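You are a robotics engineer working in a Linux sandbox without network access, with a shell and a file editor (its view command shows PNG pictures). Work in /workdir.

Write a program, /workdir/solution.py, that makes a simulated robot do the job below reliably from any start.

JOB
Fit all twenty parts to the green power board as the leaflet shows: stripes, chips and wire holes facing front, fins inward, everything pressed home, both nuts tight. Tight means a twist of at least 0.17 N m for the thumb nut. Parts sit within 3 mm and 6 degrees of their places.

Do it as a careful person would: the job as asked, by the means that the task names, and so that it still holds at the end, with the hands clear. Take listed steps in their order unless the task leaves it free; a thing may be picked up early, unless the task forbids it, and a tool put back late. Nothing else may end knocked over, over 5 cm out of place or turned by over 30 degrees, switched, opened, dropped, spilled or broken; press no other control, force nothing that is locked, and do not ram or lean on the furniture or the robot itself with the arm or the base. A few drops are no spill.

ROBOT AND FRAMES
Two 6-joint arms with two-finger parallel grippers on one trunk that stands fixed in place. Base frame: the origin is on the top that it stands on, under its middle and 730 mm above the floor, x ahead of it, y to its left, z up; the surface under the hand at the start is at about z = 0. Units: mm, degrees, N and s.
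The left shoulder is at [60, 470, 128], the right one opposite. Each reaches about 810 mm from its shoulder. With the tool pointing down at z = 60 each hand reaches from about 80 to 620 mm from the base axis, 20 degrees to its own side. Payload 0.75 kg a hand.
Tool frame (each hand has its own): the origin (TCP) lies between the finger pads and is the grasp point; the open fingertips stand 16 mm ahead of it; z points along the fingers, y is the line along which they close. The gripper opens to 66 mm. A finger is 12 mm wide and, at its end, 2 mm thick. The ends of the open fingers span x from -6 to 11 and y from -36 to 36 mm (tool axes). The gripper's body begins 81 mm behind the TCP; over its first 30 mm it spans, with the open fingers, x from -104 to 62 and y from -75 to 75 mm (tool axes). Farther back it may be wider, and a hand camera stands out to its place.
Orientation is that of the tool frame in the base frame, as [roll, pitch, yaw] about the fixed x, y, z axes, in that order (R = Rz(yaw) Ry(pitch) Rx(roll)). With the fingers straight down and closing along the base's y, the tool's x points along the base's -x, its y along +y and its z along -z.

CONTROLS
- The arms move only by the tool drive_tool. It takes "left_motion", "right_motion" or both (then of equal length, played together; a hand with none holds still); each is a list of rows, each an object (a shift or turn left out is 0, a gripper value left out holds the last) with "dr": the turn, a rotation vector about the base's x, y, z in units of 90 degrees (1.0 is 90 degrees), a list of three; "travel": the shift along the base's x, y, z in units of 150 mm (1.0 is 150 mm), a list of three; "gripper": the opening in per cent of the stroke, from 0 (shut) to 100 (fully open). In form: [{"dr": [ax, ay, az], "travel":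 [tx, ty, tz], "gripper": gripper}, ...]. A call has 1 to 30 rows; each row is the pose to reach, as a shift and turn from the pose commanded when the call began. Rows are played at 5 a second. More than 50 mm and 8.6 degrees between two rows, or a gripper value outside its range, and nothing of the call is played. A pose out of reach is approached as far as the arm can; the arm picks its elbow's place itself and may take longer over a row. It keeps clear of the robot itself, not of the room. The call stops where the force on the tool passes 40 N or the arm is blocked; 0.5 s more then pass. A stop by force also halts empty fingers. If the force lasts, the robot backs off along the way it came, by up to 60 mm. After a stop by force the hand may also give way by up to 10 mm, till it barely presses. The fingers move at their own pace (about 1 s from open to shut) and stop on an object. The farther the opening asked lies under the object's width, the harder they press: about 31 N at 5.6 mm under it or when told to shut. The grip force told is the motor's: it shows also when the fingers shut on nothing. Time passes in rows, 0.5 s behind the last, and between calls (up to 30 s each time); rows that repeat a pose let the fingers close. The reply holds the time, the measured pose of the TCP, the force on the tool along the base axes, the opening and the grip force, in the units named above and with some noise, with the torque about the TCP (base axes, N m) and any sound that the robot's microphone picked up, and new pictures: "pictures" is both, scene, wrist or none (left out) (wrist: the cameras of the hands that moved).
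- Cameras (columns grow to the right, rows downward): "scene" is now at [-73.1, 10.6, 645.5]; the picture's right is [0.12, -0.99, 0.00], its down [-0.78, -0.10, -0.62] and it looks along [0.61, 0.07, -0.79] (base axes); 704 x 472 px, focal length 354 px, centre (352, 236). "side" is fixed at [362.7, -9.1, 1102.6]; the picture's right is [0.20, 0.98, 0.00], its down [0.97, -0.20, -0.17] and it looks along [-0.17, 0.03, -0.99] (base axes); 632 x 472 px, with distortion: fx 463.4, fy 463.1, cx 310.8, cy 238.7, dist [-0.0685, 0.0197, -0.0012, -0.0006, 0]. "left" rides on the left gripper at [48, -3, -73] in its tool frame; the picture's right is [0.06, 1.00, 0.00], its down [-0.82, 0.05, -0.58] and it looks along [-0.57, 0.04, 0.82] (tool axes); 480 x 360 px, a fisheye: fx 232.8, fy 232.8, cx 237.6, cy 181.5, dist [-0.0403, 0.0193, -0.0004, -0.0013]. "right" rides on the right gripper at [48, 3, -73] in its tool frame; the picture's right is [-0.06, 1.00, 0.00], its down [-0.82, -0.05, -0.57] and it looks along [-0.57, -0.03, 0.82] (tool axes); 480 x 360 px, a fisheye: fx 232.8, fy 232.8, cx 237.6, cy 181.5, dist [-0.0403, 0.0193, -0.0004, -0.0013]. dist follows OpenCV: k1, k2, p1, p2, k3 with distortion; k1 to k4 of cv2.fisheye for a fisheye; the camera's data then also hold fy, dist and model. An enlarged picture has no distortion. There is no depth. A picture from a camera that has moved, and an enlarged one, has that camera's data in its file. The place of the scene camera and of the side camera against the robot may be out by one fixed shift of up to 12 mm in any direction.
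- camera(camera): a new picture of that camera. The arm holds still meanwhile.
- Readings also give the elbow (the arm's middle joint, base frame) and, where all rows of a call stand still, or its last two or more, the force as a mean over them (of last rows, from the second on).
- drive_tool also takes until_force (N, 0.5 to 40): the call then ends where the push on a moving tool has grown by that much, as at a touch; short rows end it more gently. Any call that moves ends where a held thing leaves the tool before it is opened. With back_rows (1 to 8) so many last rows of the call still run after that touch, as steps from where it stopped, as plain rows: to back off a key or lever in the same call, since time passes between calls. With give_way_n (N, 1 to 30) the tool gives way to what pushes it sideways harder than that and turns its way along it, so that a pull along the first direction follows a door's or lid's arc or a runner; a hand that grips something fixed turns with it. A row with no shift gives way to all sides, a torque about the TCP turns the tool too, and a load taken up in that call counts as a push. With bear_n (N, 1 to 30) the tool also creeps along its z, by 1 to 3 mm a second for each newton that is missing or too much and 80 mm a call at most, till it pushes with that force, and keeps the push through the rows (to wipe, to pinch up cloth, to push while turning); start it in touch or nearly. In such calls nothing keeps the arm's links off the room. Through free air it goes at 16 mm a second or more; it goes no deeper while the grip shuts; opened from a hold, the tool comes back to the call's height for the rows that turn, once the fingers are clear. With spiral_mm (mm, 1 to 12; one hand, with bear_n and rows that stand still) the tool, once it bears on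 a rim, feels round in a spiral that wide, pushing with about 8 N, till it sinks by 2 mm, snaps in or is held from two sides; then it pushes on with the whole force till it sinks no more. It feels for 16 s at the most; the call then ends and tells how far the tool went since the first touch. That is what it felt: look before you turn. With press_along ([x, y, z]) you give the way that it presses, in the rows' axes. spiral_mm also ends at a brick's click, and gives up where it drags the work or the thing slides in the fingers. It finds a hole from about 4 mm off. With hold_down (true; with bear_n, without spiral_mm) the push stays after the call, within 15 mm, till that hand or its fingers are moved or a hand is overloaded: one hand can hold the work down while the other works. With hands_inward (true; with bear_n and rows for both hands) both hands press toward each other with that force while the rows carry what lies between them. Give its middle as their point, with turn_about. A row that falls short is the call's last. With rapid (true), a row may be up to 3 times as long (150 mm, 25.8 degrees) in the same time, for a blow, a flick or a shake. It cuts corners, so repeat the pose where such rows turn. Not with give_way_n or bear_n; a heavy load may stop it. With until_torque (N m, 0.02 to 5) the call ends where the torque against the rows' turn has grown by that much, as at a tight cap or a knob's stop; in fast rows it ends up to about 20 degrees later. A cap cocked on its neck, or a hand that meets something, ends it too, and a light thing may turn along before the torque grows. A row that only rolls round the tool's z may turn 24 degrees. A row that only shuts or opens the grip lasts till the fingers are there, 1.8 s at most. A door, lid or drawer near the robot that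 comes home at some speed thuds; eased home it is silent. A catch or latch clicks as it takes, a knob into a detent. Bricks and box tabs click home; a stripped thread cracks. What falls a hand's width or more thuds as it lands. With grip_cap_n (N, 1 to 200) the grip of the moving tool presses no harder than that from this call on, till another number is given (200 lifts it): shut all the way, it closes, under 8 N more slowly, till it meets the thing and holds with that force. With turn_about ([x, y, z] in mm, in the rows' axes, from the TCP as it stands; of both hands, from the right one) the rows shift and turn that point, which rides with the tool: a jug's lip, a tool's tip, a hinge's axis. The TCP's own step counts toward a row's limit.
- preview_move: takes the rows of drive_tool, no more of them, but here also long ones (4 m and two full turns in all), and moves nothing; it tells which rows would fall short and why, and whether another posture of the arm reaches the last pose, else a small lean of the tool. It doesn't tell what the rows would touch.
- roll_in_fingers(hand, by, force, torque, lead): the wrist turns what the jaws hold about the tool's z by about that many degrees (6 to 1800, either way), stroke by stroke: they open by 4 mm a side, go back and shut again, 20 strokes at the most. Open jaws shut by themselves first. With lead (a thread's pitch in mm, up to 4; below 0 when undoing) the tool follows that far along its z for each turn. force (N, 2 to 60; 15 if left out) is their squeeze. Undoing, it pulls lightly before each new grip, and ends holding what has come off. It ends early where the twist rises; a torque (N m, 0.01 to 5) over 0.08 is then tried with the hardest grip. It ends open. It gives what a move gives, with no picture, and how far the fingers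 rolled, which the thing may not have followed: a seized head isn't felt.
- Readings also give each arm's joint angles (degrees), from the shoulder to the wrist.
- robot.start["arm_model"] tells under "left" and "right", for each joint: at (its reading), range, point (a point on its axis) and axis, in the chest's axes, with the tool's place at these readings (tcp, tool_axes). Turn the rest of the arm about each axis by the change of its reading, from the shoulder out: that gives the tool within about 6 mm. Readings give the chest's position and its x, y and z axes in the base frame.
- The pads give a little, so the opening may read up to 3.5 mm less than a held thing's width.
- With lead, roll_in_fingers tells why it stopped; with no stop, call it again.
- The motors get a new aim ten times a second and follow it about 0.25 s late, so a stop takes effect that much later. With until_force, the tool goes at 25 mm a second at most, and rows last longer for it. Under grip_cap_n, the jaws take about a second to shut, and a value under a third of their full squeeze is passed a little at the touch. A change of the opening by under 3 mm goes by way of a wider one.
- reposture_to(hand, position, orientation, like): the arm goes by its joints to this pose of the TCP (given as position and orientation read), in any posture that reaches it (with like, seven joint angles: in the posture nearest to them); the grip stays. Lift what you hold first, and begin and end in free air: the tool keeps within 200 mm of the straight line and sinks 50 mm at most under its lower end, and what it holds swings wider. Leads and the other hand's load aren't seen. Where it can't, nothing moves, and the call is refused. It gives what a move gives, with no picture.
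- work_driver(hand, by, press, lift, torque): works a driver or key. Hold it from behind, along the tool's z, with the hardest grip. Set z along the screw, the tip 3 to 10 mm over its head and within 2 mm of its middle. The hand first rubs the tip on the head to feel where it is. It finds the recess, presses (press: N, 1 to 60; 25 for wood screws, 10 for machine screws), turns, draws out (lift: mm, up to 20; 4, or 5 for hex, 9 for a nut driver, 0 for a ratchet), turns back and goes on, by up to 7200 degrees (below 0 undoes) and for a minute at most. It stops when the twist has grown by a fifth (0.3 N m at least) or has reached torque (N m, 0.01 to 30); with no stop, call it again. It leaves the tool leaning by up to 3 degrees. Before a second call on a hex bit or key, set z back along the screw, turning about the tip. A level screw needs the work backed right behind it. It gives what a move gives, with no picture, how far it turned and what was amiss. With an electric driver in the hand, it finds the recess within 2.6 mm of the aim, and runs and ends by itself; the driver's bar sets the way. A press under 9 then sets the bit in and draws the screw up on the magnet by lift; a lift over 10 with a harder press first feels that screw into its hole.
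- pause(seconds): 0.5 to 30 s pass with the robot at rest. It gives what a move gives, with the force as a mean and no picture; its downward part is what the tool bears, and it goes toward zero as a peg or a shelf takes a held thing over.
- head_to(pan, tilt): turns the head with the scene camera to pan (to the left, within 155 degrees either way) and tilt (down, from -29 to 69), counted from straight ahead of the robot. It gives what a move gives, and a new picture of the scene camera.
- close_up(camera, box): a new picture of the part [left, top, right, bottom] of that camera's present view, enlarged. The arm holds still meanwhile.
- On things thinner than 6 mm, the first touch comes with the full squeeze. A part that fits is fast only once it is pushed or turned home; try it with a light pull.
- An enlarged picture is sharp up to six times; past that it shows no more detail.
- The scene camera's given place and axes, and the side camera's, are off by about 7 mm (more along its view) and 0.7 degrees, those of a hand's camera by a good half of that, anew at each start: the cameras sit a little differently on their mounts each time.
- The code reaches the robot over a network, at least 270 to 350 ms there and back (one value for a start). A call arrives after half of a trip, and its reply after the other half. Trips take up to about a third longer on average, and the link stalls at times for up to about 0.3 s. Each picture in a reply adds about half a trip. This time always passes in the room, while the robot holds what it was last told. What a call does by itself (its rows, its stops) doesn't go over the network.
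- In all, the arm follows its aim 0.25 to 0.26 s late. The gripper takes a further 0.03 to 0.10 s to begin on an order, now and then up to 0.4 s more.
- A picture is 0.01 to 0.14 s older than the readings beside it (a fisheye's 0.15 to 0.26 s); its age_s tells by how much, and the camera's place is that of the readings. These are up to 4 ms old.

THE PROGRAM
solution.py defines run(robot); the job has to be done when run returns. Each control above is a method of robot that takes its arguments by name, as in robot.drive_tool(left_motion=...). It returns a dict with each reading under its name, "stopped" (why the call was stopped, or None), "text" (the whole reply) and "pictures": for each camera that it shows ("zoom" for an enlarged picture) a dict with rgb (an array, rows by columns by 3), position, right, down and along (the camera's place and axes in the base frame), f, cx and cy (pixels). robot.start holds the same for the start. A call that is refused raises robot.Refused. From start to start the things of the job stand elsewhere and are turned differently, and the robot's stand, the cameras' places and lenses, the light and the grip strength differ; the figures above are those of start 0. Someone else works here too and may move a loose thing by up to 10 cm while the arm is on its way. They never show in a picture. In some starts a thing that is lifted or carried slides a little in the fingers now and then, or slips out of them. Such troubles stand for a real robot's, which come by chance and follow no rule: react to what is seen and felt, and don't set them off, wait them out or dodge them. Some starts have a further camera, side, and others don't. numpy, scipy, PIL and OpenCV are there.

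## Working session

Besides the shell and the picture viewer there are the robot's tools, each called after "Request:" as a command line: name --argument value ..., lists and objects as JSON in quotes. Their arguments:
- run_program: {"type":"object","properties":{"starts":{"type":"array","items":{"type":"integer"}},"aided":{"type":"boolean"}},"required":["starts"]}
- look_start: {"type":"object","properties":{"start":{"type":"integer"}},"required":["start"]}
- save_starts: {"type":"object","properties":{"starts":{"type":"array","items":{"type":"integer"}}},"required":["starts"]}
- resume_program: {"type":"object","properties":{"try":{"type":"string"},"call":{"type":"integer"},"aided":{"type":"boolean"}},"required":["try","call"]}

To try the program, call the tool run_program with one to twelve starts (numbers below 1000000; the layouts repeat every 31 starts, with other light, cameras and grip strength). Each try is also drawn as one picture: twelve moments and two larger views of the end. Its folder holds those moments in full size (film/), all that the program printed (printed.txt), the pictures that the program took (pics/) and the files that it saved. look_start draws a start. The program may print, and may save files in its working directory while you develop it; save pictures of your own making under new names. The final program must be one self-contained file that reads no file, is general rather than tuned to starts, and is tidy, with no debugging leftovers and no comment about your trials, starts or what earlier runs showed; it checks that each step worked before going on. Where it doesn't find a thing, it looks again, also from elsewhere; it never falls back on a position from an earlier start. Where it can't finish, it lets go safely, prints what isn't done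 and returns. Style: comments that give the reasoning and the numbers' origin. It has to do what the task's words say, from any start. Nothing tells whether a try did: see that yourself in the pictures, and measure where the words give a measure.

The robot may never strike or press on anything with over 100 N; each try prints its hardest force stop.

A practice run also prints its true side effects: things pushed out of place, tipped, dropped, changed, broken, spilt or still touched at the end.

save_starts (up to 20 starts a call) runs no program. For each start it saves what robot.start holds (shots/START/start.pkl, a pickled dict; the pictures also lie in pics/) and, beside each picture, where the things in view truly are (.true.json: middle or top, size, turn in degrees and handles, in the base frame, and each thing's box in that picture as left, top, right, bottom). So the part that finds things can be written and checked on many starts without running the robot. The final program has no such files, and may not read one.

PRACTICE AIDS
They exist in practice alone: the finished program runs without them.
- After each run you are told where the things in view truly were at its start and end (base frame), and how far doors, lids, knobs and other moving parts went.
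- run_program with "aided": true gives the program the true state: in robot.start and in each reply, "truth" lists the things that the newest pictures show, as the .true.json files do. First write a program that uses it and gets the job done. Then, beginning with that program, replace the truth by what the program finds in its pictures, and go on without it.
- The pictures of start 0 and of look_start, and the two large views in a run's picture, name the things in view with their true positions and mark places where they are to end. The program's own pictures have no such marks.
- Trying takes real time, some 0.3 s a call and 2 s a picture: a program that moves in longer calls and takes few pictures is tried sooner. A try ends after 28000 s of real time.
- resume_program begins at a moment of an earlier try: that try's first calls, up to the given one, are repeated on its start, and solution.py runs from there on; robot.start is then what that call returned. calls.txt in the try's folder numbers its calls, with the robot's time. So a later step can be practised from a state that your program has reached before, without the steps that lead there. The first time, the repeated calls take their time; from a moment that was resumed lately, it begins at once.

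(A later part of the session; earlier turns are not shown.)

View /workdir/tmp/m116.png

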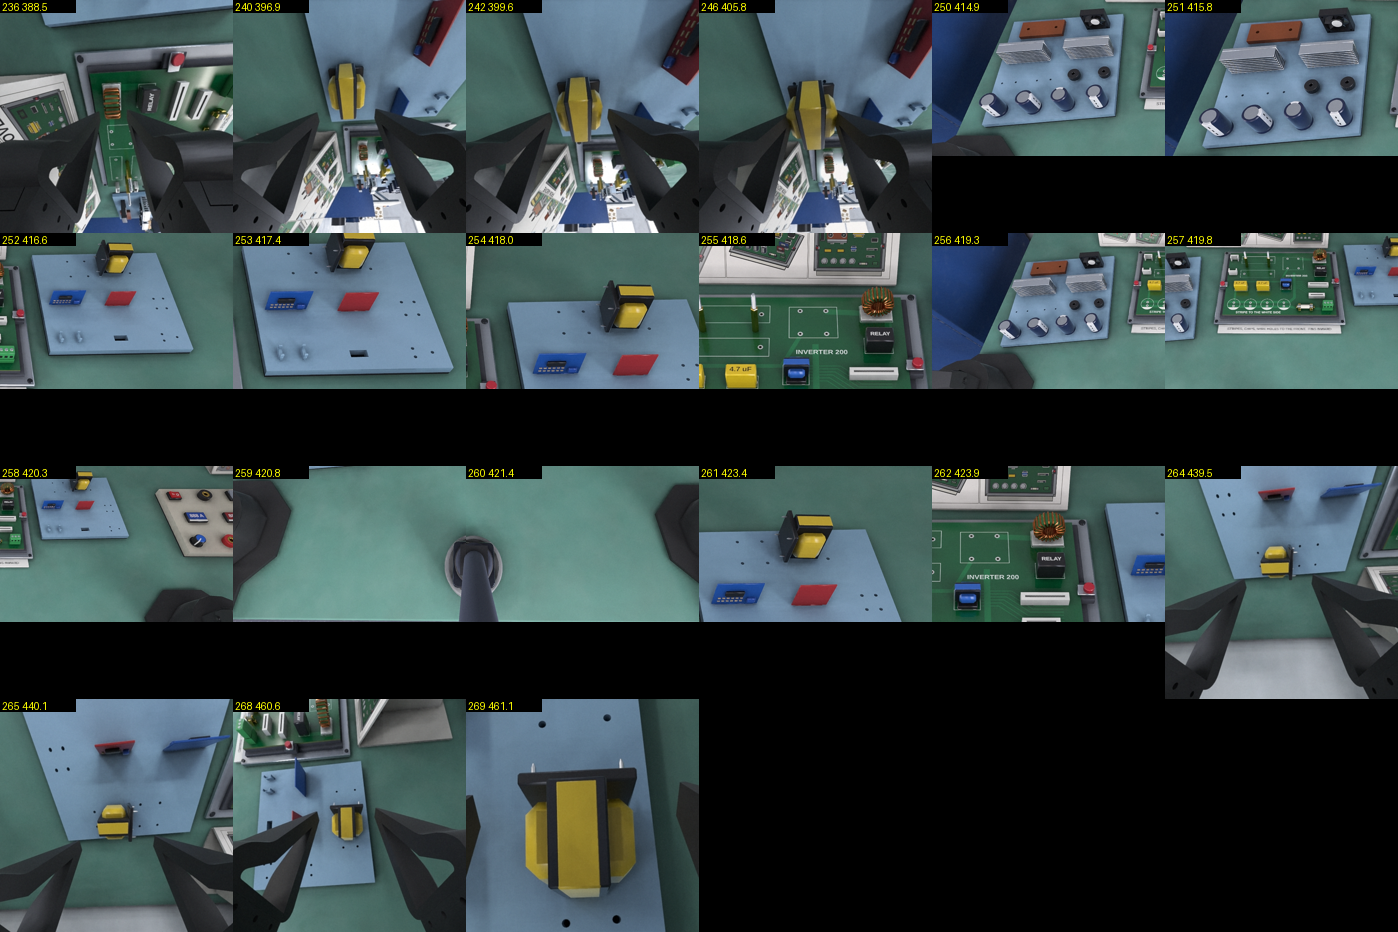

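View /workdir/tmp/m86.png

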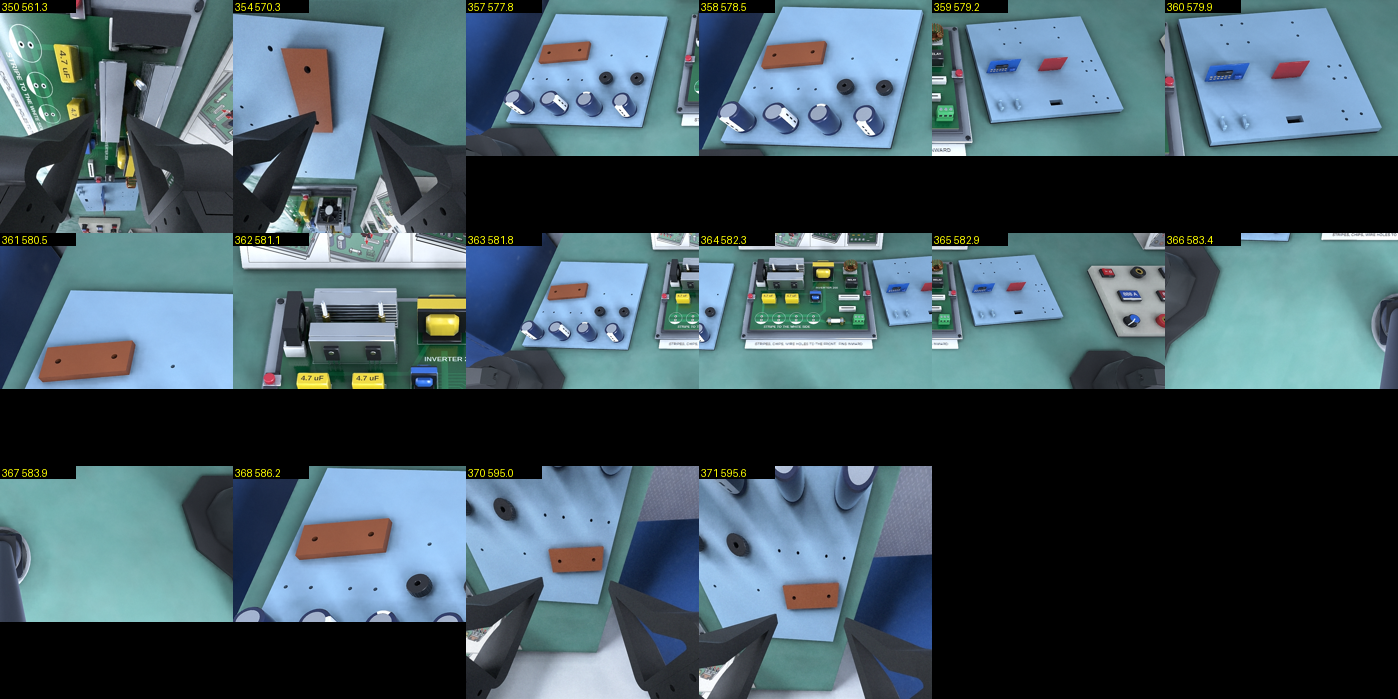

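```bash
cd /workdir && cat dev/seq.py | head -20; d=$(ls -d */*056*/*116* */056*116* */*056*116* 2>/dev/null | head -1); echo "dir: $d"; for f in $(find . -name calls.txt -path '*056*' -path '*116*'); do echo $f; sed -n '244,252p' $f | cut -c1-330; cat $(dirname $f)/printed.txt | head -20; done
```

```text
"""seq.py run start from to [size] [step]: close-ups between two calls"""
import sys,glob
from PIL import Image, ImageDraw
run,s,a,b=sys.argv[1],sys.argv[2],int(sys.argv[3]),int(sys.argv[4]); z=int(sys.argv[5]) if len(sys.argv)>5 else 280
only=[int(x) for x in sys.argv[6].split(',')] if len(sys.argv)>6 else None
d=f'/workdir/runs/{run}_start{s}'
cu=[c for c in (l.split() for l in open(d+'/calls.txt') if l[0].isdigit()) if c[3]=='close_up']
fs=sorted(glob.glob(d+'/pics/*_zoom.png'),key=lambda f:int(f.split('/')[-1].split('_')[0]))
sel=[(c,f) for c,f in zip(cu,fs) if a<=int(c[0])<=b and (not only or int(c[0]) in only)]
n=1400//z; S=Image.new('RGB',(n*z,z*((len(sel)+n-1)//n)))
for k,(c,f) in enumerate(sel):
    im=Image.open(f).convert('RGB'); im.thumbnail((z,z)); D=ImageDraw.Draw(im); D.rectangle((0,0,75,12),fill=0); D.text((2,1),c[0]+' '+c[1],fill=(255,255,0)); S.paste(im,((k%n)*z,(k//n)*z))
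S.save('/workdir/tmp/m.png'); print(len(sel))
dir: runs/056_start116
./runs/056_start116/calls.txt
244 403.4 s drive_tool
245 405.5 s drive_tool
246 405.8 s close_up
247 409.0 s drive_tool
248 410.1 s reposture_to
249 414.6 s drive_tool
250 414.9 s close_up
251 415.8 s close_up
252 416.6 s close_up
All twenty parts are fitted.
```

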